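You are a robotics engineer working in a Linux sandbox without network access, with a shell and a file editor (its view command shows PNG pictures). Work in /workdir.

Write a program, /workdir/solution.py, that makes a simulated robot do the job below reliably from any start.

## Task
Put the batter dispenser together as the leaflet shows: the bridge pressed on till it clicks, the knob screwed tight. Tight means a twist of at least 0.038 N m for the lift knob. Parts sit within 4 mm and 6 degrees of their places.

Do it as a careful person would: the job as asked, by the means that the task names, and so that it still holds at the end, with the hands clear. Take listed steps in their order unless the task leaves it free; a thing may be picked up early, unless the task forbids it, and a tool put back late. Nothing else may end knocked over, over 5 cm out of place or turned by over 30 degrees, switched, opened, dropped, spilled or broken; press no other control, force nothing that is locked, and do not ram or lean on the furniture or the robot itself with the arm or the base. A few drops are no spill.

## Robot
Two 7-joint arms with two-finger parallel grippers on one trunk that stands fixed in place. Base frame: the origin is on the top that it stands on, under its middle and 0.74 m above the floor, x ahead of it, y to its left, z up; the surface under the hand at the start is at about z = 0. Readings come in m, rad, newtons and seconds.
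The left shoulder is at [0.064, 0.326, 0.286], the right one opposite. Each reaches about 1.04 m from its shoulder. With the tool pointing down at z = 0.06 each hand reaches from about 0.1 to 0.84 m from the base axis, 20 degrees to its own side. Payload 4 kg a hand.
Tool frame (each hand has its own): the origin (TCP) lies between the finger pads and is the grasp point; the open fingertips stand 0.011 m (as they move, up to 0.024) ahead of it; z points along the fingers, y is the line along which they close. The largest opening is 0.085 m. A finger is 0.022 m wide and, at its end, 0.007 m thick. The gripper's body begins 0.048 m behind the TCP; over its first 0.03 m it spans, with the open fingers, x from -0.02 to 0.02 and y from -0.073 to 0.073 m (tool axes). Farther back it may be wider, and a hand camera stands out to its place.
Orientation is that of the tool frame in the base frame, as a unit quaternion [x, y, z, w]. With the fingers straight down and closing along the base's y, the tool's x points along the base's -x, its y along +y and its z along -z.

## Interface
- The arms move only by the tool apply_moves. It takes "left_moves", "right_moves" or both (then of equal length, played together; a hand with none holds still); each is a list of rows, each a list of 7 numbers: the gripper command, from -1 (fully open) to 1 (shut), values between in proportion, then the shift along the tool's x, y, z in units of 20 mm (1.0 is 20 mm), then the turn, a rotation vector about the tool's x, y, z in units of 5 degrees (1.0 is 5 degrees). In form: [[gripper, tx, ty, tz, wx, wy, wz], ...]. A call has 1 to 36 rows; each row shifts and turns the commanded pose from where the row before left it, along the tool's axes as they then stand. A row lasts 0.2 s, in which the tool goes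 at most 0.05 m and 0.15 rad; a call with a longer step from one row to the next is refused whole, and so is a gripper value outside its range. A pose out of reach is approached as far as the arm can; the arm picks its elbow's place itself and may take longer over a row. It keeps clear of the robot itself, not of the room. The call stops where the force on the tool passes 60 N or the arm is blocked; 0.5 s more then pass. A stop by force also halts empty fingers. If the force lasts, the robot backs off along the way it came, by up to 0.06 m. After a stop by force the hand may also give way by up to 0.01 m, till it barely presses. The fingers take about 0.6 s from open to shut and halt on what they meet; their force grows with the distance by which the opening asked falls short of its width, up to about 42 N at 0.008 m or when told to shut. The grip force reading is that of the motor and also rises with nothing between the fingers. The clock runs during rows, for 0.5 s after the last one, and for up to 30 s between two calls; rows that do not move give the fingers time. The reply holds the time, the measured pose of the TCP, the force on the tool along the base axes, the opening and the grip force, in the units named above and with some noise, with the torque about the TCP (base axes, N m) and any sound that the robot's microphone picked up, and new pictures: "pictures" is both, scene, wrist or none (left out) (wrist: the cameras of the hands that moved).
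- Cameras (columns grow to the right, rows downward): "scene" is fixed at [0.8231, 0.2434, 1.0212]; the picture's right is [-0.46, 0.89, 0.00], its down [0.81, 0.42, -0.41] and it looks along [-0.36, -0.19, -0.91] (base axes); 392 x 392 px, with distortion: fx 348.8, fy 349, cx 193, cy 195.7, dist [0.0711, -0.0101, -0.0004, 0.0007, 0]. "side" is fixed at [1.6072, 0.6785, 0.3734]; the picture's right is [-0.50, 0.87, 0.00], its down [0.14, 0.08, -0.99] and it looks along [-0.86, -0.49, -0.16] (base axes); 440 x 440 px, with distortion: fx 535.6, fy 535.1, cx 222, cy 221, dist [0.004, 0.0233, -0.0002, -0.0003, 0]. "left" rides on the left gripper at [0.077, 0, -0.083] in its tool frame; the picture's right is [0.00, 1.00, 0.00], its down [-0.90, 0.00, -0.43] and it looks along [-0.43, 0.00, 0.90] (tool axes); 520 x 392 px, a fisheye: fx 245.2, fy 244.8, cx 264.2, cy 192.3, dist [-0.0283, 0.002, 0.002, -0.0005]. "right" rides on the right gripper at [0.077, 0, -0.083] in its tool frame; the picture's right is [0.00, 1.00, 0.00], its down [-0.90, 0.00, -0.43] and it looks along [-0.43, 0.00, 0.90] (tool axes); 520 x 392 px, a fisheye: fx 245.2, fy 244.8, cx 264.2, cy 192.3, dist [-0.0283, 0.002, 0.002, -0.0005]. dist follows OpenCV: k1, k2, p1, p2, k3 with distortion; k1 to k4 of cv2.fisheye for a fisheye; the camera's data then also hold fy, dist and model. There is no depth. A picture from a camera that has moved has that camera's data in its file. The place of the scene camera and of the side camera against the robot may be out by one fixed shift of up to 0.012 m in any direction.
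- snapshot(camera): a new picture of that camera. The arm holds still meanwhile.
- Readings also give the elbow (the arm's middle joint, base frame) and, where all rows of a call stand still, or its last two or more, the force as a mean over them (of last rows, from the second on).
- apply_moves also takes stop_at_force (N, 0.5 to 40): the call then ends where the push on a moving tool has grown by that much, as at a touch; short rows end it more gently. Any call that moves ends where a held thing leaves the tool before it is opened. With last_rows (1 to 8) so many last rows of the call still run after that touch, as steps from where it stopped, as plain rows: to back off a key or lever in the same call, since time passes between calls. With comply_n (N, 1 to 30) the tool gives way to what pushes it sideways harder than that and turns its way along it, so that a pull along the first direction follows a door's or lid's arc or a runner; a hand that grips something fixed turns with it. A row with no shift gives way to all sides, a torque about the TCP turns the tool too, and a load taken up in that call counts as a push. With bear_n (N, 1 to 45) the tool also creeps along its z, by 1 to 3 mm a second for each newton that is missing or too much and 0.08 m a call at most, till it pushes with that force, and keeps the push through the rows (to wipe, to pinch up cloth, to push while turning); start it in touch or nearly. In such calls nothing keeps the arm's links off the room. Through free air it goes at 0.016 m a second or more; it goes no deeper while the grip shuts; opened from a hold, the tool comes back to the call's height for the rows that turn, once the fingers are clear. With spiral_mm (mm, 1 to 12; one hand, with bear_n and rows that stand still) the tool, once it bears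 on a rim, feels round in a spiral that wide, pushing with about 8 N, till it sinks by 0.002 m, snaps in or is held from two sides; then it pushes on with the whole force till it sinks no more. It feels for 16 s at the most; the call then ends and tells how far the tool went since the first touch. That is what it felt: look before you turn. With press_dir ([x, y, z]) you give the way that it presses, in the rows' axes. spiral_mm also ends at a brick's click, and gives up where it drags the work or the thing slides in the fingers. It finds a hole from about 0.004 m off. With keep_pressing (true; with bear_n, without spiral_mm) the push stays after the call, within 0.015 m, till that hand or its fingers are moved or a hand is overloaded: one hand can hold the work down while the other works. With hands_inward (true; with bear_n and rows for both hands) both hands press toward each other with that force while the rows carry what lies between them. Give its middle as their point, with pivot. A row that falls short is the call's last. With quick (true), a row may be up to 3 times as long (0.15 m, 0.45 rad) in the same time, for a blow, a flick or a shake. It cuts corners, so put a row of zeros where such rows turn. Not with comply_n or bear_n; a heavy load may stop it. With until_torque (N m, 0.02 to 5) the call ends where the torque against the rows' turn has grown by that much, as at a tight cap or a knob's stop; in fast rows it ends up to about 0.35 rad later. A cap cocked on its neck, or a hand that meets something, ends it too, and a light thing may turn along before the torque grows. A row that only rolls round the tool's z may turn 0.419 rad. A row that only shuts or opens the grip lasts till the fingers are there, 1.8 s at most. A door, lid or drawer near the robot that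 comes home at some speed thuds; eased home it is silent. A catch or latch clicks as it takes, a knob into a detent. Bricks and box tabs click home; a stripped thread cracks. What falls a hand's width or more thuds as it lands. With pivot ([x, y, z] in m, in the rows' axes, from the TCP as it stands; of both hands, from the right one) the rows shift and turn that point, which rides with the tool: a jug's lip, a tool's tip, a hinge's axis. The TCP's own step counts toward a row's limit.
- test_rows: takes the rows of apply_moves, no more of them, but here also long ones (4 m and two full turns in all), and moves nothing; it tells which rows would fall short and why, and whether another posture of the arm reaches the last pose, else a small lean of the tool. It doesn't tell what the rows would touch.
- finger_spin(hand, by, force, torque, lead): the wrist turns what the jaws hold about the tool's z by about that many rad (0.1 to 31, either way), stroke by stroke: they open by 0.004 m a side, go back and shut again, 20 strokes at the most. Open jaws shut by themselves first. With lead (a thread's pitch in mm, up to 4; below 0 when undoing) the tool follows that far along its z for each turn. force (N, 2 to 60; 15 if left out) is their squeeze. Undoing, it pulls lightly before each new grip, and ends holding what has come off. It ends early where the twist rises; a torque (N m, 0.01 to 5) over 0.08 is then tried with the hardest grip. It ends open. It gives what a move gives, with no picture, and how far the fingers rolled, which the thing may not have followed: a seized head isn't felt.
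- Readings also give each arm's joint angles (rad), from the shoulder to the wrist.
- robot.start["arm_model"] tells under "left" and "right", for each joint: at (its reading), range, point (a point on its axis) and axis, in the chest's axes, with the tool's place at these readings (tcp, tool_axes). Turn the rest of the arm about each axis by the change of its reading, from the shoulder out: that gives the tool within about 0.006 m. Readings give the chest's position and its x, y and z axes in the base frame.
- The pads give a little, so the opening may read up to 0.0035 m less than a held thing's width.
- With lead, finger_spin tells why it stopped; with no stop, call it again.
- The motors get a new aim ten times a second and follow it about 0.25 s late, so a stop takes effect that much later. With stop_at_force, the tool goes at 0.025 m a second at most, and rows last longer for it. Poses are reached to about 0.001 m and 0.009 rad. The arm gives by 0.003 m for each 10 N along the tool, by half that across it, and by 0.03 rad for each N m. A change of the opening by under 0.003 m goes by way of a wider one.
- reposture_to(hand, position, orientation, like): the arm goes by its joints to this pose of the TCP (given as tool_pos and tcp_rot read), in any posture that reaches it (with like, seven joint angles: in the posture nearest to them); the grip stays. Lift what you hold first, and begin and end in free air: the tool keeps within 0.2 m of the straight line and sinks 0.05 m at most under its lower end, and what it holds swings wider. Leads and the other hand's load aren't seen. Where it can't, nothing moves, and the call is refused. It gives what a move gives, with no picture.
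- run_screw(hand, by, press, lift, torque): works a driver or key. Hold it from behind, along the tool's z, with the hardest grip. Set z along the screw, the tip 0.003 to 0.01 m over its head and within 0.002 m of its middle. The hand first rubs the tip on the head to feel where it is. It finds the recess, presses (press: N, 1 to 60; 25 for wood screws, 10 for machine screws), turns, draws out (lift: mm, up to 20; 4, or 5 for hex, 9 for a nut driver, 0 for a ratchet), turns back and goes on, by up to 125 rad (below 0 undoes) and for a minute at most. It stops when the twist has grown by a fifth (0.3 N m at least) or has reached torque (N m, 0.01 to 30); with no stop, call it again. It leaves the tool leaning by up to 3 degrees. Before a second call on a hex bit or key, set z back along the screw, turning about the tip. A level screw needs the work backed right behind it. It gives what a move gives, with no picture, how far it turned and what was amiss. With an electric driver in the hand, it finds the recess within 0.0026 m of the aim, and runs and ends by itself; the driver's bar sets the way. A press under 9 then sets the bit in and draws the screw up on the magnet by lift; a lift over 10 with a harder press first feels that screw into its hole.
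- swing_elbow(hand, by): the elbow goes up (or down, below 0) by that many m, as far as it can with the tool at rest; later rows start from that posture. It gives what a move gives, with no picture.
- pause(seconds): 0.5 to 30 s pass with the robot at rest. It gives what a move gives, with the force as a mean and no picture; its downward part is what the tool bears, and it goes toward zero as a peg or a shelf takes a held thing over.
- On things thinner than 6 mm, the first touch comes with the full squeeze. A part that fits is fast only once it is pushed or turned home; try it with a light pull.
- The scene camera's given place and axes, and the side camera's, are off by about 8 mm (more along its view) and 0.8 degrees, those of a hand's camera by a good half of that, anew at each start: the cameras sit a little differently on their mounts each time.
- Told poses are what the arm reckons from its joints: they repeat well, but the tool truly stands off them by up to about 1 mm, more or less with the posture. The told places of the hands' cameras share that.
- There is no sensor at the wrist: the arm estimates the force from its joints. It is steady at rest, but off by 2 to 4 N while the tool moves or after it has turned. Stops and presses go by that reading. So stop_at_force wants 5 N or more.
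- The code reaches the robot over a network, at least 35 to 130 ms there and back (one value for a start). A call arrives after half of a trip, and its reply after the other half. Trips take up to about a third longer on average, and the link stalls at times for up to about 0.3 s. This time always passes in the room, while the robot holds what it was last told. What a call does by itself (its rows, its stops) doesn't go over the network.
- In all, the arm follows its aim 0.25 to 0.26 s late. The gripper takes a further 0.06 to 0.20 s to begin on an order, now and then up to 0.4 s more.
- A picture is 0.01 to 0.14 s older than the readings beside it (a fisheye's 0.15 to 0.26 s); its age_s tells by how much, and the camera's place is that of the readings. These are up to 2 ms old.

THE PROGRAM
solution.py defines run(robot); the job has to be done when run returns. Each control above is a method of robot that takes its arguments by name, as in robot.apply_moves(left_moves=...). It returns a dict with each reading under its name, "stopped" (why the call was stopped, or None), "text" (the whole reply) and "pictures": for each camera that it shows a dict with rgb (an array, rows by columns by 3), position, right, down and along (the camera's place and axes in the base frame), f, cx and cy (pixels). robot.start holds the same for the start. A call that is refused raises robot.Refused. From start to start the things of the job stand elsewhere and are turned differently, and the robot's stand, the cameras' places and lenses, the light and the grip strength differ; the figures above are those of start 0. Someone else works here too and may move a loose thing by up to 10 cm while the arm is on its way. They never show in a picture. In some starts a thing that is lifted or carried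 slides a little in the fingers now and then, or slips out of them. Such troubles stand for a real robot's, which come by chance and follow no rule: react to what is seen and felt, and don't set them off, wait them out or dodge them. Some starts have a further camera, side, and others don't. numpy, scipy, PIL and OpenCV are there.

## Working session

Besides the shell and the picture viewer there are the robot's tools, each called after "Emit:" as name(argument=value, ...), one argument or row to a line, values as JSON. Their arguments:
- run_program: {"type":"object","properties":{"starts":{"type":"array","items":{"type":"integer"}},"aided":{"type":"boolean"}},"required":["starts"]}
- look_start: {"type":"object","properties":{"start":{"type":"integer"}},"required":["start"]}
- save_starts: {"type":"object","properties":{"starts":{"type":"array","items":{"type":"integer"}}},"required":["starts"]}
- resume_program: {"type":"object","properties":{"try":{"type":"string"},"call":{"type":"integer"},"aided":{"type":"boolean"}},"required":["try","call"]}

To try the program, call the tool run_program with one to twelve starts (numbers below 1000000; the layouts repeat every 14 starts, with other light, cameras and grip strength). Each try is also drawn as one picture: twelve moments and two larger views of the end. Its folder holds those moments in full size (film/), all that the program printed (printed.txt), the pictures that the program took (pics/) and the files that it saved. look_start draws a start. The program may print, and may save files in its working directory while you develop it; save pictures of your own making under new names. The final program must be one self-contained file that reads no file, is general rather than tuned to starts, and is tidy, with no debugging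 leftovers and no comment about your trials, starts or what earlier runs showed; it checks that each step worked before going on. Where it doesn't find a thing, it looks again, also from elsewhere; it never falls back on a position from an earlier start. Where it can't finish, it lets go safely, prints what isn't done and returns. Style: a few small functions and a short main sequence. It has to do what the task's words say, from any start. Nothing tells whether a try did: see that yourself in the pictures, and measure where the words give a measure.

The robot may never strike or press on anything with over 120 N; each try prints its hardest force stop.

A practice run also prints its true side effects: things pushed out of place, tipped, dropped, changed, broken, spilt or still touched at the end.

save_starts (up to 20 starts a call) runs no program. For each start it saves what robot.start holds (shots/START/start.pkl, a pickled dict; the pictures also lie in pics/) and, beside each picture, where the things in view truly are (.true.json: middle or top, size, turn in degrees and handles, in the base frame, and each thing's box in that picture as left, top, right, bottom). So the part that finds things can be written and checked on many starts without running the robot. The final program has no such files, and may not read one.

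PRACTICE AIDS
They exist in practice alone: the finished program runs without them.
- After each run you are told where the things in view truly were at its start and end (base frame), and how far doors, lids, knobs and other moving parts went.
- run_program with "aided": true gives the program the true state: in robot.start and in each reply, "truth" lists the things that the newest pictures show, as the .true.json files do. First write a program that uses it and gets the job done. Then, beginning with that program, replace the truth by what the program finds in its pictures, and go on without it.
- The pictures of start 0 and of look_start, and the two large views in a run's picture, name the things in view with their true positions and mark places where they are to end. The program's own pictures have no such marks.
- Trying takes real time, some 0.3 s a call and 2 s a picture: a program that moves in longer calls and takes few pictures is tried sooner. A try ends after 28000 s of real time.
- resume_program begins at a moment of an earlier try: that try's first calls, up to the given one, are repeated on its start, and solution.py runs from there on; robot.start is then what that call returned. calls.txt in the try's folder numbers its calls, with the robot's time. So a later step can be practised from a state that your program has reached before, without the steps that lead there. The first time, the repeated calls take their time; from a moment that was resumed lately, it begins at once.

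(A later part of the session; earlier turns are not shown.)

```bash
cd /workdir/dev; wc -l p1.py p2.py p3.py tail.py; cat p1.py
```

```text
  347 p1.py
  181 p2.py
  445 p3.py
   83 tail.py
 1056 total
"""Puts the batter dispenser together, guided by the two hand cameras."""
from contextlib import suppress
from dataclasses import dataclass, field

import cv2
import numpy as np
from numpy.linalg import inv, norm
from scipy.spatial import cKDTree
from scipy.spatial.transform import Rotation

X, Y, Z = np.eye(3)
ROUND = np.arange(24) * np.pi / 12


class Trouble(Exception):
    """A step did not work out."""


class Lost(Trouble):
    """A thing is not where it was taken to be."""


# ---------------------------------------------------------------- geometry

def pose(position=(0, 0, 0), rotation=(0, 0, 0)):
    T = np.eye(4)
    T[:3, :3] = Rotation.from_rotvec(rotation).as_matrix()
    T[:3, 3] = position
    return T


def turn(T):
    return Rotation.from_matrix(T[:3, :3]).as_rotvec()


def spin(angle):
    c, s = np.cos(angle), np.sin(angle)
    return np.array([[c, -s, 0, 0], [s, c, 0, 0], [0, 0, 1, 0], [0, 0, 0, 1]])


def pitch(angle):
    c, s = np.cos(angle), np.sin(angle)
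    return np.array([[c, 0, s, 0], [0, 1, 0, 0], [-s, 0, c, 0], [0, 0, 0, 1]])


def lifted(T, height):
    return pose(Z * height) @ T


def backed(T, distance):
    return T @ pose(-Z * distance)


def carry(T, points):
    return points @ T[:3, :3].T + T[:3, 3]


def heading(T):
    return np.arctan2(T[1, 0] - T[0, 1], T[0, 0] + T[1, 1])


def unit(v):
    return v / (norm(v, axis=-1, keepdims=True) + 1e-12)


def tool(position, yaw, tilt=0.0):
    """Fingers down with the camera toward yaw; tilt swings them toward the camera's side."""
    return pose(position, Z * yaw) @ np.diag([1, -1, -1, 1]) @ pitch(tilt)


def pads(position, yaw, tilt=0.0):
    """The tool pose that has the middle of the finger pads at this position."""
    return tool(position, yaw, tilt) @ pose(-0.012 * Z)


# ------------------------------------------------------------------- parts
# An edge is sampled as rows of: point, direction, and the normals of its two faces.

def line(p, q, first, second, step=0.006):
    p, q = np.array(p, float), np.array(q, float)
    n = max(3, int(norm(q - p) / step))
    points = p + np.outer((np.arange(n) + 1) / (n + 1), q - p)
    return np.stack(np.broadcast_arrays(points, unit(q - p), first, second), 1)


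def circle(radius, z, side=1, face=1):
    n = int(np.clip(radius * 1600, 20, 56))
    a = np.arange(n) * 2 * np.pi / n
    out = np.c_[np.cos(a), np.sin(a), np.zeros(n)]
    return np.stack(np.broadcast_arrays(out * radius + Z * z, np.cross(Z, out), out * side, Z * face), 1)


def frame(hx, hy, z, y=0.0, side=1, face=1):
    half, middle = np.array([hx, hy, 0]), np.array([0, y, z])
    return np.concatenate([line(middle + (out - np.cross(Z, out)) * half, middle + (out + np.cross(Z, out)) * half,
                                out * side, Z * face, min(0.006, max(hx, hy) / 4.6)) for out in (X, Y, -X, -Y)])


def box(hx, hy, low, high, y=0.0):
    corners = [line([i * hx, y + j * hy, low], [i * hx, y + j * hy, high], i * X, j * Y)
               for i in (-1, 1) for j in (-1, 1) if high - low > 0.015]
    return np.concatenate([frame(hx, hy, high, y), frame(hx, hy, low, y, face=0), *corners])


def flanks(radius, low, high, eye):
    """The two outline edges of an upright cylinder as seen from eye."""
    toward = unit(eye * [1, 1, 0])
    away = np.arccos(min(1, radius / np.hypot(*eye[:2])))
    outs = [spin(a)[:3, :3] @ toward * radius for a in (-away, away)]
    return np.concatenate([line(out + Z * low, out + Z * high, toward, toward, 0.003) for out in outs])


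@dataclass(eq=False, repr=False)
class Part:
    """A thing's shape and handling, in its own frame: origin under its axis, z up."""
    name: str
    lines: list
    tubes: list = field(default_factory=list)   # radius, low, high
    mouth: tuple = (0.0, -1.0)                  # radius and height of the opening of a vessel
    level: float = 0.0                          # height of the outline that is searched for
    outline: object = None
    aliases: tuple = ()                         # other poses that have much the same outline
    spins: object = (0.0,)                      # turns that leave it looking the same
    grips: list = field(default_factory=list)   # y, lowest fingertip height, yaw of the hand
    tilts: tuple = (0, 15, 30, 45)
    width: float = 0.0
    pull: float = 0.02                          # how far it must rise to come free where it lies
    seat: float = 0.0                           # height of its foot in the finished dispenser

    def edges(self, eye=(0.3, 0, 0.3)):
        return np.concatenate(self.lines + [flanks(*tube, np.array(eye)) for tube in self.tubes])

    def shows(self, edges, eye):
        """Which of the edge samples can be seen from eye."""
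        points, sight = edges[:, 0], unit(eye - edges[:, 0])

        def passes(radius, z):
            crossing = points + sight * ((z - points[:, 2]) / np.maximum(sight[:, 2], 1e-3))[:, None]
            return np.hypot(*crossing.T[:2]) < radius

        hidden = (points[:, 2] < self.mouth[1]) & (passes(*self.mouth) != (np.hypot(*points.T[:2]) < self.mouth[0]))
        for radius, low, _ in self.tubes:
            hidden |= (points[:, 2] < low) & passes(radius, low)
        return (np.einsum("nij,nj->ni", edges[:, 2:], sight).max(1) > 0.03) & ~hidden

    def holds(self):
        return [pads([0, y, low + 0.012 * np.cos(t) + 0.011 * np.sin(t)], yaw, t)
                for y, low, yaw in self.grips for t in np.radians(self.tilts)]


POST = 0.080
STAND = Part("stand",
             [box(0.070, 0.085, 0.001, 0.010, 0.015), circle(0.0309, 0.016), circle(0.0253, 0.016, -1),
              box(0.0117, 0.0117, 0.012, 0.140, POST), frame(0.0052, 0.0052, 0.1785, POST)],
             level=0.012, outline=lambda x, y: (abs(x) < 0.070) & (abs(y - 0.015) < 0.085),
             aliases=tuple(pose(Y * 0.015, Z * angle) @ pose(Y * -0.015) for angle in ROUND[6::6]))
BLOCK = Part("block", [box(0.0649, 0.0298, 0, 0.026)],
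             level=0.026, outline=lambda x, y: (abs(x) < 0.065) & (abs(y) < 0.030), aliases=(spin(np.pi),))
CUP = Part("cup", [circle(0.0247, 0.030), circle(0.0247, 0, face=0), circle(0.0238, 0.001, -1)], [(0.0247, 0, 0.030)],
           mouth=(0.0243, 0.030),
           level=0.030, outline=lambda x, y: np.hypot(x, y) < 0.025,
           spins=ROUND, grips=[(0, 0.008, 0)], width=0.050, seat=0.012)
HOOP = Part("hoop",
            [circle(0.059, 0.010), circle(0.051, 0.010, -1), circle(0.059, 0.002, face=0), circle(0.051, 0.002, -1, 0),
             box(0.014, 0.014, 0, 0.034, POST), frame(0.0074, 0.0074, 0.034, POST, -1)],
            level=0.008, outline=lambda x, y: (abs(np.hypot(x, y) - 0.055) < 0.005) | (np.hypot(x, y - POST) < 0.016),
            aliases=tuple(map(spin, (-0.4, -0.2, 0.2, 0.4))), grips=[(POST, 0.011, yaw) for yaw in ROUND[::6]], width=0.028, seat=0.140)
HOPPER = Part("hopper", [circle(0.051, 0.120), circle(0.049, 0.120, -1), circle(0.0576, 0.097),
                         circle(0.013, 0.0205), circle(0.0055, 0.0205, -1)],
              mouth=(0.050, 0.120),
              level=0.115, outline=lambda x, y: np.hypot(x, y) < 0.054,
              spins=ROUND, grips=[(-0.050, 0.102, 0), (0.050, 0.102, 0)], tilts=(0, 15, 30, 45, 55),
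              width=0.005, pull=0.11, seat=0.053)
ROD = Part("rod", [circle(0.002, 0.176), circle(0.008, 0.078), circle(0.011, 0.019)], [(0.003, 0.080, 0.175)],
           spins=ROUND, grips=[(0, 0.130, 0)], width=0.006, pull=0.04, seat=0.057)
SPRING = Part("spring", [circle(0.006, 0.037), circle(0.006, 0, face=0)], [(0.006, 0, 0.037)],
              spins=ROUND, grips=[(0, 0.022, 0)], width=0.012, pull=0.04, seat=0.135)
BRIDGE = Part("bridge", [frame(0.0557, 0.009, 0.016), circle(0.011, 0.027), circle(0.0033, 0.027, -1)], [(0.011, 0.016, 0.027)],
              level=0.016, outline=lambda x, y: (abs(x) < 0.0555) & (abs(y) < 0.009),
              spins=(0, np.pi), grips=[(0, 0.006, 0), (0, 0.0175, np.pi / 2)], width=0.021, seat=0.164)
KNOB = Part("knob", [circle(0.012, 0.028), circle(0.0147, 0.0244), circle(0.0147, 0.013, face=0), circle(0.009, 0, face=0)],
            [(0.0147, 0.013, 0.0244)],
            level=0.028, outline=lambda x, y: np.hypot(x, y) < 0.015,
            spins=ROUND, grips=[(0, 0.010, 0)], width=0.030, seat=0.225)
TIP = Part("rod's tip", [circle(0.0021, 0.176)], [(0.003, 0.138, 0.175)])
ON_BLOCK = {KNOB: (0.042, 0, 0.026), SPRING: (0, 0, 0.026), ROD: (-0.042, 0, 0.008)}


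# ------------------------------------------------------------------- robot

def beads(p, q, radius):
    """Spheres in a row, as x, y, z and radius."""
    n = int(norm(np.subtract(q, p)) / (0.8 * radius)) + 2
    return np.c_[np.linspace(p, q, n), np.full(n, radius)]


def gripper(opening):
    """Spheres that fill the hand, in the tool frame."""
    y = opening / 2 + 0.003
    return np.concatenate([
        *(beads([0, s * y, 0.013], [0, s * (y + 0.008), -0.025], 0.011) for s in (-1, 1)),
        beads([0, -0.045 - y / 6, -0.048], [0, 0.045 + y / 6, -0.048], 0.020), beads([0, -0.050, -0.080], [0, 0.050, -0.080], 0.022),
        beads([0, 0, -0.130], [0, 0, -0.310], 0.048), beads([0.085, 0, -0.100], [0.050, 0, -0.120], 0.025),
        beads([-0.045, 0, -0.100], [-0.040, 0, -0.110], 0.025), beads([0.060, -0.030, -0.150], [0.060, 0.030, -0.150], 0.018)])


TRUNK = np.concatenate([box(0.105, 0.026, 0.090, 0.120)[:, 0] - 0.015 * X, line([0.02, 0, 0.12], [-0.13, 0, 0.74], X, X)[:, 0],
                        *(circle(0.055, z)[::2, 0] + [x, y, 0] for x, y, top in ((0, 0, 0.07), (0.06, 0.33, 0.3), (0.06, -0.33, 0.3))
                          for z in np.arange(0, top, 0.03))])
UPPER_ARM, FOREARM, WRIST = 0.4208, 0.3143, 0.3095


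def joint_triple(T, weight):
    """The turns about z, y and z that give T: of the two sets, the one with the smaller (weighted) rolls."""
    bend = np.arccos(np.clip(T[2, 2], -1, 1))
    return min(([np.arctan2(s * T[1, 2], s * T[0, 2]), s * bend, np.arctan2(s * T[2, 1], -s * T[2, 0])] for s in (1, -1)),
               key=lambda q: weight * abs(q[0]) + abs(q[2]))


class Hand:
    def __init__(self, robot, name):
        self.robot, self.name, self.reply = robot, name, robot.start
        self.side = 1 if name == "left" else -1
        self.shoulder = np.array([0.06, 0.33 * self.side, 0.2857])
        self.room = 0.345             # how far to its side no wall can be in the arm's way
        self.command = -1.0
        self.mount = np.zeros(6)      # how the camera truly sits against its told place
        self.parked = False
        self.load = self.hold = None  # the part in the fingers, and the tool's pose in that part's frame

    def call(self, control, **arguments):
        """Gives the robot an order for this hand; tells why it was stopped, if it was."""
        self.reply = getattr(self.robot, control)(**arguments)
        if self.load and self.read("grip_width") < 0.5 * self.load.width:
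            part, self.load = self.load, None
            raise Lost(f"the {part.name} slipped out")
        return self.reply["stopped"]

    def read(self, key):
        return np.array(self.reply[f"{self.name}_{key}"])

    @property
    def pose(self):
        return pose(self.read("tool_pos"), Rotation.from_quat(self.read("tcp_rot")).as_rotvec())

    def posture(self, T):
        """Joint angles for a tool pose, with the elbow as high as the room at its side allows."""
        w = T[:3, 3] - WRIST * T[:3, 2] - self.shoulder
        bend = np.arccos(np.clip((w @ w - UPPER_ARM ** 2 - FOREARM ** 2) / (2 * UPPER_ARM * FOREARM), -1, 1))
        along = spin(np.arctan2(w[1], w[0])) @ pitch(np.arctan2(np.hypot(*w[:2]), w[2]))
        rise = pitch(-np.arctan2(FOREARM * np.sin(bend), UPPER_ARM + FOREARM * np.cos(bend)))
        for swivel in np.arange(0, 0.85, 0.05):
            upper = along @ spin(self.side * swivel) @ rise
            if self.side * (self.shoulder[1] + UPPER_ARM * upper[1, 2]) < self.room:
                break
        q = [*joint_triple(upper, 0.5), bend, *joint_triple(inv(upper @ pitch(bend)) @ T @ spin(np.pi), 1.5)]
        return q * np.array([-self.side, 1, self.side, 1, self.side, 1, self.side])

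    def limbs(self, T):
        """Points along the arm, from the shoulder to the back of the hand."""
        q = self.posture(T)
        elbow = self.shoulder + UPPER_ARM * (spin(-self.side * q[0]) @ pitch(q[1]))[:3, 2]
        joints = np.array([self.shoulder, elbow, T[:3, 3] - WRIST * T[:3, 2], T[:3, 3] - 0.15 * T[:3, 2]])
        return np.linspace(joints[:-1], joints[1:], 8).reshape(-1, 3)

    def bulge(self, T):
        """How far the arm sticks out sideways beyond both the hand and the room that is known."""
        return (self.side * self.limbs(T)[:, 1]).max() - max(self.room, self.side * T[1, 3])

    def strain(self, T):
        """Zero where the arm is at ease, large toward the ends of its joints and where it bulges."""
        q = abs(self.posture(T))
        over = [8 * (q[0] - 1.45), 0.7 - q[3], 2 * (q[3] - 2.25), q[4] - 2.5, 0.45 - q[5], 2 * (q[5] - 1.8),
                2 * (q[6] - 2.7), 100 * self.bulge(T)]
        return 10 * np.maximum(over, 0).sum() + 100 * (not 0.15 < q[3] < 2.5)

    def within_reach(self, T):
        """The pose, moved level and leaned till the elbow is not straight, folded or bulging, nor the wrist overbent."""
        out = unit((T[:3, 3] - WRIST * T[:3, 2] - self.shoulder) * [1, 1, 0])
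        for _ in range(60):
            _, lean, _, elbow, _, wrist, roll = self.posture(T)
            if not 0.45 < elbow < 2.4 or (lean < 0 and self.bulge(T) > 0.005):
                T = pose(out * 0.01 * np.sign(elbow - 1)) @ T
            elif abs(wrist) > 1.96:
                T = T @ spin(-self.side * roll) @ pitch(0.03 * np.sign(wrist)) @ spin(self.side * roll)
            else:
                break
        return T

    def play(self, steps, **options):
        """Runs steps, each a pose relative to the last; tells why they were stopped, if they were."""
        rows = [[self.command, *(T[:3, 3] / 0.02).tolist(), *(np.degrees(turn(T)) / 5).tolist()] for T in steps]
        for i in range(0, len(rows), 36):
            if self.call("apply_moves", **{f"{self.name}_moves": rows[i:i + 36]}, **options):
                break
        return self.reply["stopped"]

    def move(self, T, step=0.03, **options):
        """Goes straight to a pose, in steps of at most this length."""
        way = inv(self.pose) @ T
        n = int(max(norm(way[:3, 3]) / step, norm(turn(way)) / 0.13)) + 1
        path = [pose(way[:3, 3] * i / n, turn(way) * i / n) for i in range(n + 1)]
        return self.play([inv(a) @ b for a, b in zip(path, path[1:])], **options)

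    def settle(self, T):
        """Takes out what is left of the way to a pose."""
        for _ in range(2):
            if norm((self.pose - T)[:3, 3]) > 0.0004:
                self.move(T)

    def grip(self, opening):
        self.command = float(np.clip(1 - 2 * opening / 0.085, -1, 1))
        self.play([pose()])
        return float(self.read("grip_width"))

    def swing(self, T, onward=None):
        """Goes by the joints to a pose in free air, in a posture that suits the onward pose; detours if refused."""
        def go(U, suited):
            self.parked = False
            self.call("reposture_to", hand=self.name, position=U[:3, 3].tolist(), like=self.posture(suited).tolist(),
                      orientation=Rotation.from_matrix(U[:3, :3]).as_quat().tolist())
        onward, ready = T if onward is None else onward, tool([0.38, 0.27 * self.side, 0.50], 0)
        try:
            go(T, onward)
        except self.robot.Refused:
            go(ready, ready)
            go(T, onward)

    def rise(self, height):
        if self.pose[2, 3] < height - 0.01:
            self.move(self.within_reach(lifted(self.pose, height - self.pose[2, 3])))

    def travel(self, T, height=0.32):
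        """Goes to a pose over everything that stands on the table."""
        self.rise(height)
        self.swing(self.within_reach(lifted(T, max(0, height - T[2, 3]))), T)
        return self.move(T, stop_at_force=12)

    def park(self):
        if not self.parked:
            self.rise(0.32)
            self.swing(tool([0.44, 0.30 * self.side, 0.88], 0, 1.2))
            self.parked = True

    def look(self):
        self.call("pause", seconds=0.5)
        return View(self, self.robot.snapshot(camera=self.name)["pictures"][self.name])
```

```bash
cd /workdir/dev; cat p2.py; cat tail.py; cat build.sh; cat off.py; cat dv; cat sub.py
```

```text
# ------------------------------------------------------------------ vision

def sample(image, pixels, outside=0.0):
    pixels = pixels.astype(np.float32)
    return cv2.remap(image, pixels[..., 0], pixels[..., 1], cv2.INTER_LINEAR, borderValue=(outside,) * 3)


def chroma(image):
    return image / (image.sum(-1, keepdims=True) + 1e-3) - 1 / 3


class View:
    """One picture of a hand camera, with a mask of the pixels that the hand does not cover."""

    def __init__(self, hand, picture):
        self.hand, self.lens, self.tool = hand, picture, hand.pose
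        axes = np.array([picture["right"], picture["down"], picture["along"]]).T
        self.told = pose(picture["position"], Rotation.from_matrix(axes).as_rotvec())
        self.image = cv2.GaussianBlur(picture["rgb"].astype(np.float32), (0, 0), 0.7)
        rows, columns = np.indices(self.image.shape[:2])
        self.clear = np.uint8((np.hypot(columns - picture["cx"], rows - picture["cy"]) < 0.98 * picture["f"]))
        self.clear[:3] = self.clear[-3:] = 0
        self.grain = 2 + 2 * np.median(norm(np.diff(self.image, axis=1), axis=2)[self.clear[:, 1:] > 0])
        y = hand.read("grip_width") / 2
        for side in (-1, 1):
            for corners in ([(y, 0.024), (y + 0.008, 0.024), (y, -0.020), (y + 0.016, -0.020)],
                            [(y, -0.016), (y + 0.022, -0.012), (0.005, -0.055), (0.075, -0.055)],
                            [(0, -0.045), (0.075, -0.055), (0, -0.080), (0.075, -0.080)]):
                points = [(x * (0.012 if z > -0.03 else 0.022), side * v, z) for v, z in corners for x in (-1, 1)]
                self.clear = self.without(carry(self.tool, np.array(points)), self.clear)
        self.free = self.clear        # less what the hand holds

    def camera(self, change=np.zeros(6)):
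        mount = self.hand.mount + change
        return self.told @ pose(mount[:3], mount[3:])

    def project(self, points, camera=None):
        camera = self.camera() if camera is None else camera
        p = (points - camera[:3, 3]) @ camera[:3, :3]
        angle = np.arctan2(np.hypot(p[..., 0], p[..., 1]), p[..., 2])
        radius = angle * np.polyval([*self.lens["dist"][::-1], 1], angle ** 2)
        return unit(p[..., :2]) * radius[..., None] * [self.lens["f"], self.lens["fy"]] + [self.lens["cx"], self.lens["cy"]]

    def without(self, points, mask):
        """The mask less what a body with these corner points covers."""
        hull = cv2.convexHull(np.int32(self.project(points).round()))
        return cv2.polylines(cv2.fillConvexPoly(mask.copy(), hull, 0), [hull], True, 0, 3)

    def slopes(self, pixels, normals, offsets):
        """How steeply the colour changes across each edge sample, at these offsets from it."""
        spots = pixels[:, None] + offsets[:, None] * normals[:, None]
        step = 0.5 * normals[:, None]
        return norm(sample(self.image, spots + step) - sample(self.image, spots - step), axis=2) / self.grain


def ground(middle, half, step):
    return np.stack(np.meshgrid(*(c + np.arange(-half, half + step / 2, step) for c in middle[:2]), [0.0], indexing="ij"), -1)[:, :, 0]


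def top_view(views, grid):
    """For each view: the chroma at the grid's points, and how well the view shows them."""
    colours, weights = [], []
    for view in views:
        pixels, sight = view.project(grid), view.camera()[:3, 3] - grid
        colours.append(chroma(sample(view.image, pixels)))
        weights.append(sample(view.clear, pixels) * np.maximum(sight[..., 2], 0) / norm(sight, axis=-1) ** 2)
    return np.array(colours), np.array(weights)


def bare_colour(views):
    """The chroma of the table: the commonest tint in front of the robot that is not grey."""
    colours, weights = top_view(views, ground([0.3, 0], 0.25, 0.01))
    tints = colours[(weights > 0) & (norm(colours, axis=-1) > 0.04)]
    return np.median(tints[unit(tints) @ unit(np.median(tints, axis=0)) > 0.9], axis=0)


def cover(views, grid, table):
    """For each view: how unlike the bare table the grid's points look (0 to 1), and the weight of that."""
    colours, weights = top_view(views, grid)
    return np.clip(1.8 - 2.5 * colours @ table / (table @ table), 0, 1), weights


def outlines(part, views, table, middle, half, count):
    """The poses at which the part's outline best matches what covers the table, best first."""
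    step = 0.004
    grid = ground(middle, half + 0.12, step) + Z * part.level
    covered, weights = cover(views, grid, table)
    covered = np.float32(((covered * weights).sum(0) + 0.05) / (weights.sum(0) + 0.1))
    patch = ground([0, 0], 0.152, step)
    yaws = np.arange(0, 2 * np.pi, np.pi / 24 if len(part.spins) < 3 else 7)
    scores = []
    for yaw in yaws:
        inside = np.float32(part.outline(*np.moveaxis(carry(spin(-yaw), patch), -1, 0)[:2]))
        blurred, wider = (cv2.dilate(inside, cv2.getStructuringElement(cv2.MORPH_ELLIPSE, (n, n))) for n in (5, 13))
        around = wider - blurred
        scores.append(cv2.filter2D(covered, -1, inside / inside.sum() - around / around.sum()))
    best, turn = np.max(scores, 0), np.argmax(scores, 0)
    best[abs(grid - middle)[..., :2].max(-1) > half] = -1
    found = []
    for _ in range(count):
        cell = np.unravel_index(best.argmax(), best.shape)
        found.append((best[cell], pose(grid[cell] * [1, 1, 0], Z * yaws[turn[cell]])))
        best[norm(grid - grid[cell], axis=-1) < 0.05] = -1
    return found


def trace(view, layers, T, spread, mask):
    """The visible edge samples of layered parts at pose T: pixels, normals, and the pixel shift per unknown."""
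    camera, rows = view.camera(), []
    for part, place in layers[::-1]:
        eye = carry(inv(T @ place), camera[:3, 3])
        edges = part.edges(eye)
        points = carry(place, edges[:, 0])
        shown = part.shows(edges, eye) & (sample(mask, view.project(carry(T, points))[None])[0] > 0)
        rows.append(np.stack([points, points + 1e-4 * edges[:, 1] @ place[:3, :3].T], 1)[shown])
        mask = view.without(carry(T, points), mask)
    points = np.concatenate(rows)
    pixels, ahead = np.moveaxis(view.project(carry(T, points)), 1, 0)
    normals = unit(ahead - pixels)[:, ::-1] * [1, -1]
    shifts = [view.project(carry(T @ pose(d[:3], d[3:6]), points[:, 0]), view.camera(d[6:])) - pixels
              for d in 1e-3 * np.diag(spread)[spread > 0]]
    return pixels, normals, 1e3 * np.einsum("knj,nj->nk", shifts, normals)


def fit(views, layers, T, spread, carried=False):
    """Moves a pose till the parts' edges lie on those of the pictures.

    spread tells how far off it may be: shift and turn in its own axes, then (to calibrate) those of the
    camera. A carried pose is one in the tool frame. Gives the pose and the share of edges that were found.
    """
    spread = np.pad(np.array(spread, float), (0, 12 - len(spread)))
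    total, random = np.zeros(np.count_nonzero(spread)), np.random.default_rng(0)
    for stage, reach in enumerate((16, 8, 2.5, 2, 1.5, 1.5)):
        offsets = np.arange(-reach, reach + 0.1, 0.5)
        slopes, shifts = [], []
        for view in views:
            pixels, normals, shift = trace(view, layers, view.tool @ T if carried else T, spread,
                                           view.clear if carried else view.free)
            if len(pixels):
                slopes.append(view.slopes(pixels, normals, offsets))
                shifts.append(shift)
        if sum(map(len, slopes)) < 12:
            return T, 0.0
        slopes, shifts = np.concatenate(slopes), np.concatenate(shifts)
        if stage < 2:
            step = best_trial(slopes, shifts, total, 0.3 ** stage, random)
        else:
            step, share = least_squares(slopes, shifts, total, offsets)
        total += step
        change = np.zeros(12)
        change[spread > 0] = step * spread[spread > 0]
        T = T @ pose(change[:3], change[3:6])
        views[0].hand.mount += change[6:]
    return T, share


def best_trial(slopes, shifts, total, width, random):
    """The step, out of ever narrower random draws, that puts the most edge under the samples."""
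    strength = np.float32(slopes ** 2 / (slopes ** 2 + 4))
    best, scatter = np.zeros(len(total)), width * np.eye(len(total))
    for blur in (2.5, 1.5, 1):
        soft = cv2.GaussianBlur(strength, (0, 1), blur)
        trials = best + np.r_[[0 * best], random.normal(size=(1500, len(best))) @ scatter]
        columns = np.clip(2 * trials @ shifts.T + slopes.shape[1] / 2, 0, slopes.shape[1] - 1).astype(int)
        merit = soft[np.arange(len(soft)), columns].mean(1) - 0.004 * ((total + trials) ** 2).sum(1)
        ranked = trials[np.argsort(-merit)]
        best, scatter = ranked[0], np.linalg.cholesky(np.cov(ranked[:60].T) + 1e-6 * np.eye(len(best))).T
    return best


def least_squares(slopes, shifts, total, offsets):
    """The step that draws each sample to its nearest edge, and the share of samples that lie on one."""
    before, here, after = slopes[:, :-2], slopes[:, 1:-1], slopes[:, 2:]
    places = offsets[1:-1] + 0.25 * (before - after) / np.minimum(before - 2 * here + after, -1e-6)
    weights = ((here >= before) & (here > after)) * np.clip(here - 0.7, 0, 2) / 2 / (1 + (2.5 * places / offsets[-1]) ** 2)
    nearest = np.arange(len(slopes)), weights.argmax(1)
    weight, place = weights[nearest], places[nearest]
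    step = np.linalg.solve(shifts.T @ (shifts * weight[:, None]) + np.eye(len(total)), shifts.T @ (weight * place) - total)
    return step, float(np.mean(weight > 0.1))


# ======== development only ========
import pickle, time, collections
CLOCK = collections.Counter(last=time.time())
np.set_printoptions(precision=4, suppress=True, linewidth=170)
TRACE = []; LOG = []; TRUE = {}; TAG = ['']
NAMES = dict(stand='stand', cup='cup', bracket='hoop', hopper='hopper', rod='rod', spring='spring', bridge='bridge', knob='knob', block='block', leaflet='leaflet', pot='pot')
def _truth(r):
    for t in r.get('truth') or []:
        n = NAMES.get(t['name'].split()[-1])
        if n: TRUE[n] = t
def true_pose(n):
    t = TRUE[n]
    return pose([*t['centre'][:2], t['foot_top_z'][0]], Z * np.radians(t['yaw'])) @ pose(Y * dict(stand=-.015, hoop=-.0175).get(n, 0))
import builtins
_out = open('dev.txt', 'w')
def say(*a): builtins.print(*a, file=_out, flush=True)
class Spy:
    def __init__(s, robot): s._r = robot; s.start = robot.start; s.Refused = robot.Refused; _truth(robot.start); s.last = None; s.n = 0
    def __getattr__(s, k):
        f = getattr(s._r, k)
        def call(**kw):
            t0 = time.time(); CLOCK['cpu'] += t0 - CLOCK['last']
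            try: r = f(**kw)
            except s._r.Refused as e:
                say('   REFUSED', k, TAG[0], str(e)[:150], {a: np.round(b, 2) for a, b in kw.items() if a in ('position', 'like')}, s.last[kw.get('hand', 'left') + '_joint angles']); raise
            TRACE.append((s.n + 1, k, kw, {a: b for a, b in r.items() if a != 'pictures'}))
            s.n += 1; _truth(r); CLOCK['last'] = time.time(); kind = k + ' ' + ' '.join(a for a in kw if a in ('stop_at_force', 'bear_n')); CLOCK[kind] += time.time() - t0; CLOCK[kind + ' n'] += 1
            if k == 'snapshot' and kw['camera'] != 'scene':
                LOG.append((TAG[0], kw['camera'], r['pictures'][kw['camera']], {a: b for a, b in s.last.items() if a not in ('pictures', 'text')}, dict(TRUE)))
            elif k != 'snapshot':
                s.last = r
                extra = [l for l in r['text'].split('\n') if not l.startswith(('left_', 'right_', 'chest', 't:', 'left joints', 'right joints', 'stops so far', 'hardest press'))]
                if extra: say('   #%d %.0fs' % (s.n, r['t']), k, TAG[0], ' | '.join(extra)[:230])
            return r
        return call
def _err(T, part):
    n = part.name
    if n not in TRUE: return '?'
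    U = true_pose(n); a = np.degrees(heading(T) - heading(U)); m = 360 / len(part.spins)
    h = (TRUE[n]['foot_top_z'][1] - TRUE[n]['foot_top_z'][0]) / 2 * (part not in (STAND, HOOP, BLOCK))
    d = 1000 * (carry(T, Z * h) - carry(U, Z * h))
    return 'err(%.1f %.1f %.1f%s) tilt %.1f/%s' % (*d, ' %.1fd' % ((a + m / 2) % m - m / 2) if m > 100 else '', np.degrees(np.arccos(min(1, T[2, 2]))), TRUE[n].get('tilt'))
def note(tag, part, *a):
    TAG[0] = tag + ' ' + part.name
    if tag == 'plan':
        c = min(a[0], key=lambda c: c[0]); say('\nplan', part.name, c[1].name, 'cost %.1f tilt %.0f' % (c[0], np.degrees(np.arccos(-.99999 * c[2][2, 2]))))
    elif isinstance(a[0], Hand):
        h = a[0]; t = TRUE.get(part.name, {})
        say('%s %s #%d %.0fs' % (tag, part.name, SPY[0].n, h.reply['t']), h.name[0], h.read('tool_pos'), 'F', h.read('force'), 'M %.3f' % h.read('wrist_torque')[2], 'w', h.read('grip_width'), h.read('grasp_force'), 'true', t.get('centre'), t.get('foot_top_z'), t.get('yaw'), t.get('tilt'), *(('off', (1000 * (h.pose - a[1])[:3, 3]).round(1)) if len(a) > 1 else ()))
    else:
        say('%s %s #%d v%d' % (tag, part.name, SPY[0].n, len(LOG) - 1), '%.2f' % a[1], _err(a[0], part), *(('d', (1000 * (a[2][:3, 3] - Z * .012)).round(1), np.degrees(turn(a[2])).round(1)) if len(a) > 2 else ()))
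        NOTES.append((tag, part.name, len(LOG) - 1, a))
NOTES = []; SPY = []
PARTS = {p.name: p for p in (STAND, BLOCK, CUP, HOOP, HOPPER, ROD, SPRING, BRIDGE, KNOB)}
STATES = {}; _mount = mount
def print(*a): say('PRINT', *a); builtins.print(*a)
def mount(bench, part):
    STATES[part.name] = dict(call=SPY[0].n, at={p.name: T for p, T in bench.at.items()}, riders={b.name: {p.name: T for p, T in r.items()} for b, r in bench.riders.items()},
        table=bench.table, clutter=np.array(bench.clutter.data), hands=[(h.mount.copy(), h.parked, h.command, h.room) for h in bench.hands])
    say('== %s from call %d' % (part.name, SPY[0].n))
    return _mount(bench, part)
def restore(robot, run_, name):
    st = pickle.load(open('/workdir/runs/%s/states.pkl' % run_, 'rb'))[name]; robot.n = st['call']
    bench = Bench(robot); bench.at = {PARTS[n]: T for n, T in st['at'].items()}; bench.table = st['table']; bench.clutter = cKDTree(st['clutter'])
    bench.riders = {PARTS[b]: {PARTS[n]: T for n, T in r.items()} for b, r in st['riders'].items()}
    for h, s in zip(bench.hands, st['hands']): h.mount, h.parked, h.command, h.room = s
    return bench
def resume(robot, run_, name):
    bench = restore(robot, run_, name)
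    order = [CUP, HOOP, HOPPER, ROD, SPRING, BRIDGE, KNOB]
    for part in order[order.index(PARTS[name]):]: mount(bench, part)
    for hand in bench.hands: hand.park()
_run = run
def run(robot):
    SPY.append(Spy(robot))
    try: resume(SPY[0], *RESUME) if RESUME else _run(SPY[0])
    except Exception as e:
        import traceback; say(traceback.format_exc()); say({n: (t['centre'], t['foot_top_z'], t['yaw'], t.get('tilt')) for n, t in TRUE.items()})
    finally:
        say('END #%d %.0fs cpu %.0f' % (SPY[0].n, SPY[0].last['t'], CLOCK['cpu']))
        for n, o in (('log', LOG), ('notes', NOTES), ('states', STATES), ('trace', TRACE)): pickle.dump(o, open(n + '.pkl', 'wb'))
cd /workdir/dev && cat p1.py p2.py p3.py tail.py > ../solution.py && echo "RESUME = ${1:-None}" >> ../solution.py && python -B -c "import ast;ast.parse(open('../solution.py').read())"
"""offline helpers"""
import sys,pickle,glob,time,os
import numpy as np
src=''.join(open('/workdir/dev/'+f).read() for f in ('p1.py','p2.py','p3.py') if os.path.exists('/workdir/dev/'+f))
open('/tmp/sol_mod.py','w').write(src); sys.path.insert(0,'/tmp'); sys.dont_write_bytecode=True
from sol_mod import *
np.set_printoptions(precision=4,suppress=True,linewidth=170)
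class _R: start={}
def load(run):
    log=pickle.load(open(glob.glob(f'/workdir/runs/{run}/log.pkl')[0],'rb'))
    hands={n:Hand(_R,n) for n in('left','right')}; V=[]
    for l in log:
        h=hands[l[1]]; h.reply=l[3]; v=View(h,l[2]); v.tag=l[0]; v.reply=l[3]; v.truth=l[4]; v.extra=l[5:] ; V.append(v)
    return hands,V
def tp(v,n):
    t=v.truth[n]
    return pose([*t['centre'][:2],t['foot_top_z'][0]],Z*np.radians(t['yaw']))@pose(Y*dict(stand=-.015,hoop=-.0175).get(n,0))
def err(T,U,part=None):
    a=np.degrees(heading(T)-heading(U)); m=360/(len(part.spins) if part else 1)
    return '(%.1f %.1f %.1f %s)'%(*(1000*(T-U)[:3,3]),'%.1fd'%((a+m/2)%m-m/2) if m>100 else '')
def overlay(v,layers,T,scale=3,pad=25,mask=None,size=None):
    px,n,_=trace(v,layers,T,np.r_[1e-3,np.zeros(11)],v.clear if mask is None else mask)
    im=(255*(v.lens['rgb']/255)**.75).astype(np.uint8)
    if not len(px): px=np.array([[260,200.]])
    lo=np.maximum(px.min(0)-pad,0).astype(int); hi=(px.max(0)+pad).astype(int)
    if size:
        c=(lo+hi)//2; r=max(hi-lo)//2; lo=c-r; hi=c+r; scale=size/(2*r)
    M=np.array([[scale,0,(.5-lo[0])*scale-.5],[0,scale,(.5-lo[1])*scale-.5]])
    im=cv2.warpAffine(im,M,(size,size) if size else tuple(int(k) for k in (hi-lo)*scale),flags=cv2.INTER_CUBIC)
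    for u in px@M[:,:2].T+M[:,2]: cv2.circle(im,(int(u[0]*16),int(u[1]*16)),18,(0,255,0),-1,cv2.LINE_AA,4)
    return im
def show(ims,c=4,f='/tmp/m1.png'):
    h=max(i.shape[0] for i in ims); w=max(i.shape[1] for i in ims)
    ims=[np.pad(i,((0,h-i.shape[0]),(0,w-i.shape[1]),(0,0))) for i in ims]
    while len(ims)%c: ims.append(ims[0]*0)
    cv2.imwrite(f,np.vstack([np.hstack(ims[i:i+c]) for i in range(0,len(ims),c)])[...,::-1])
I4=np.eye(4)
import sol_mod
sol_mod.note=lambda *a:None
PARTS = {p.name: p for p in (STAND, BLOCK, CUP, HOOP, HOPPER, ROD, SPRING, BRIDGE, KNOB)}
def state(run,name):
    st = pickle.load(open('/workdir/runs/%s/states.pkl' % run, 'rb'))[name]
    b = Bench(_R); b.at = {PARTS[n]: T for n, T in st['at'].items()}; b.table = st['table']; b.clutter = cKDTree(st['clutter'])
    b.riders = {PARTS[k]: {PARTS[n]: T for n, T in r.items()} for k, r in st['riders'].items()}
    for h, s in zip(b.hands, st['hands']): h.mount, h.parked, h.command, h.room = s
    return b
#!/bin/sh
sed 's/stopped in row \([0-9]*\) (\([a-z]*\) hand): the force on the tool changed by as much as was asked.*/TOUCH \1/' /workdir/runs/$1/dev.txt | grep -v '^$' | grep -v '^ *[~^]*$' | uniq | cut -c1-${2:-200}
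def sub(f,a,b):
    s=open(f).read(); assert s.count(a)==1,(f,s.count(a),a); open(f,'w').write(s.replace(a,b))
```

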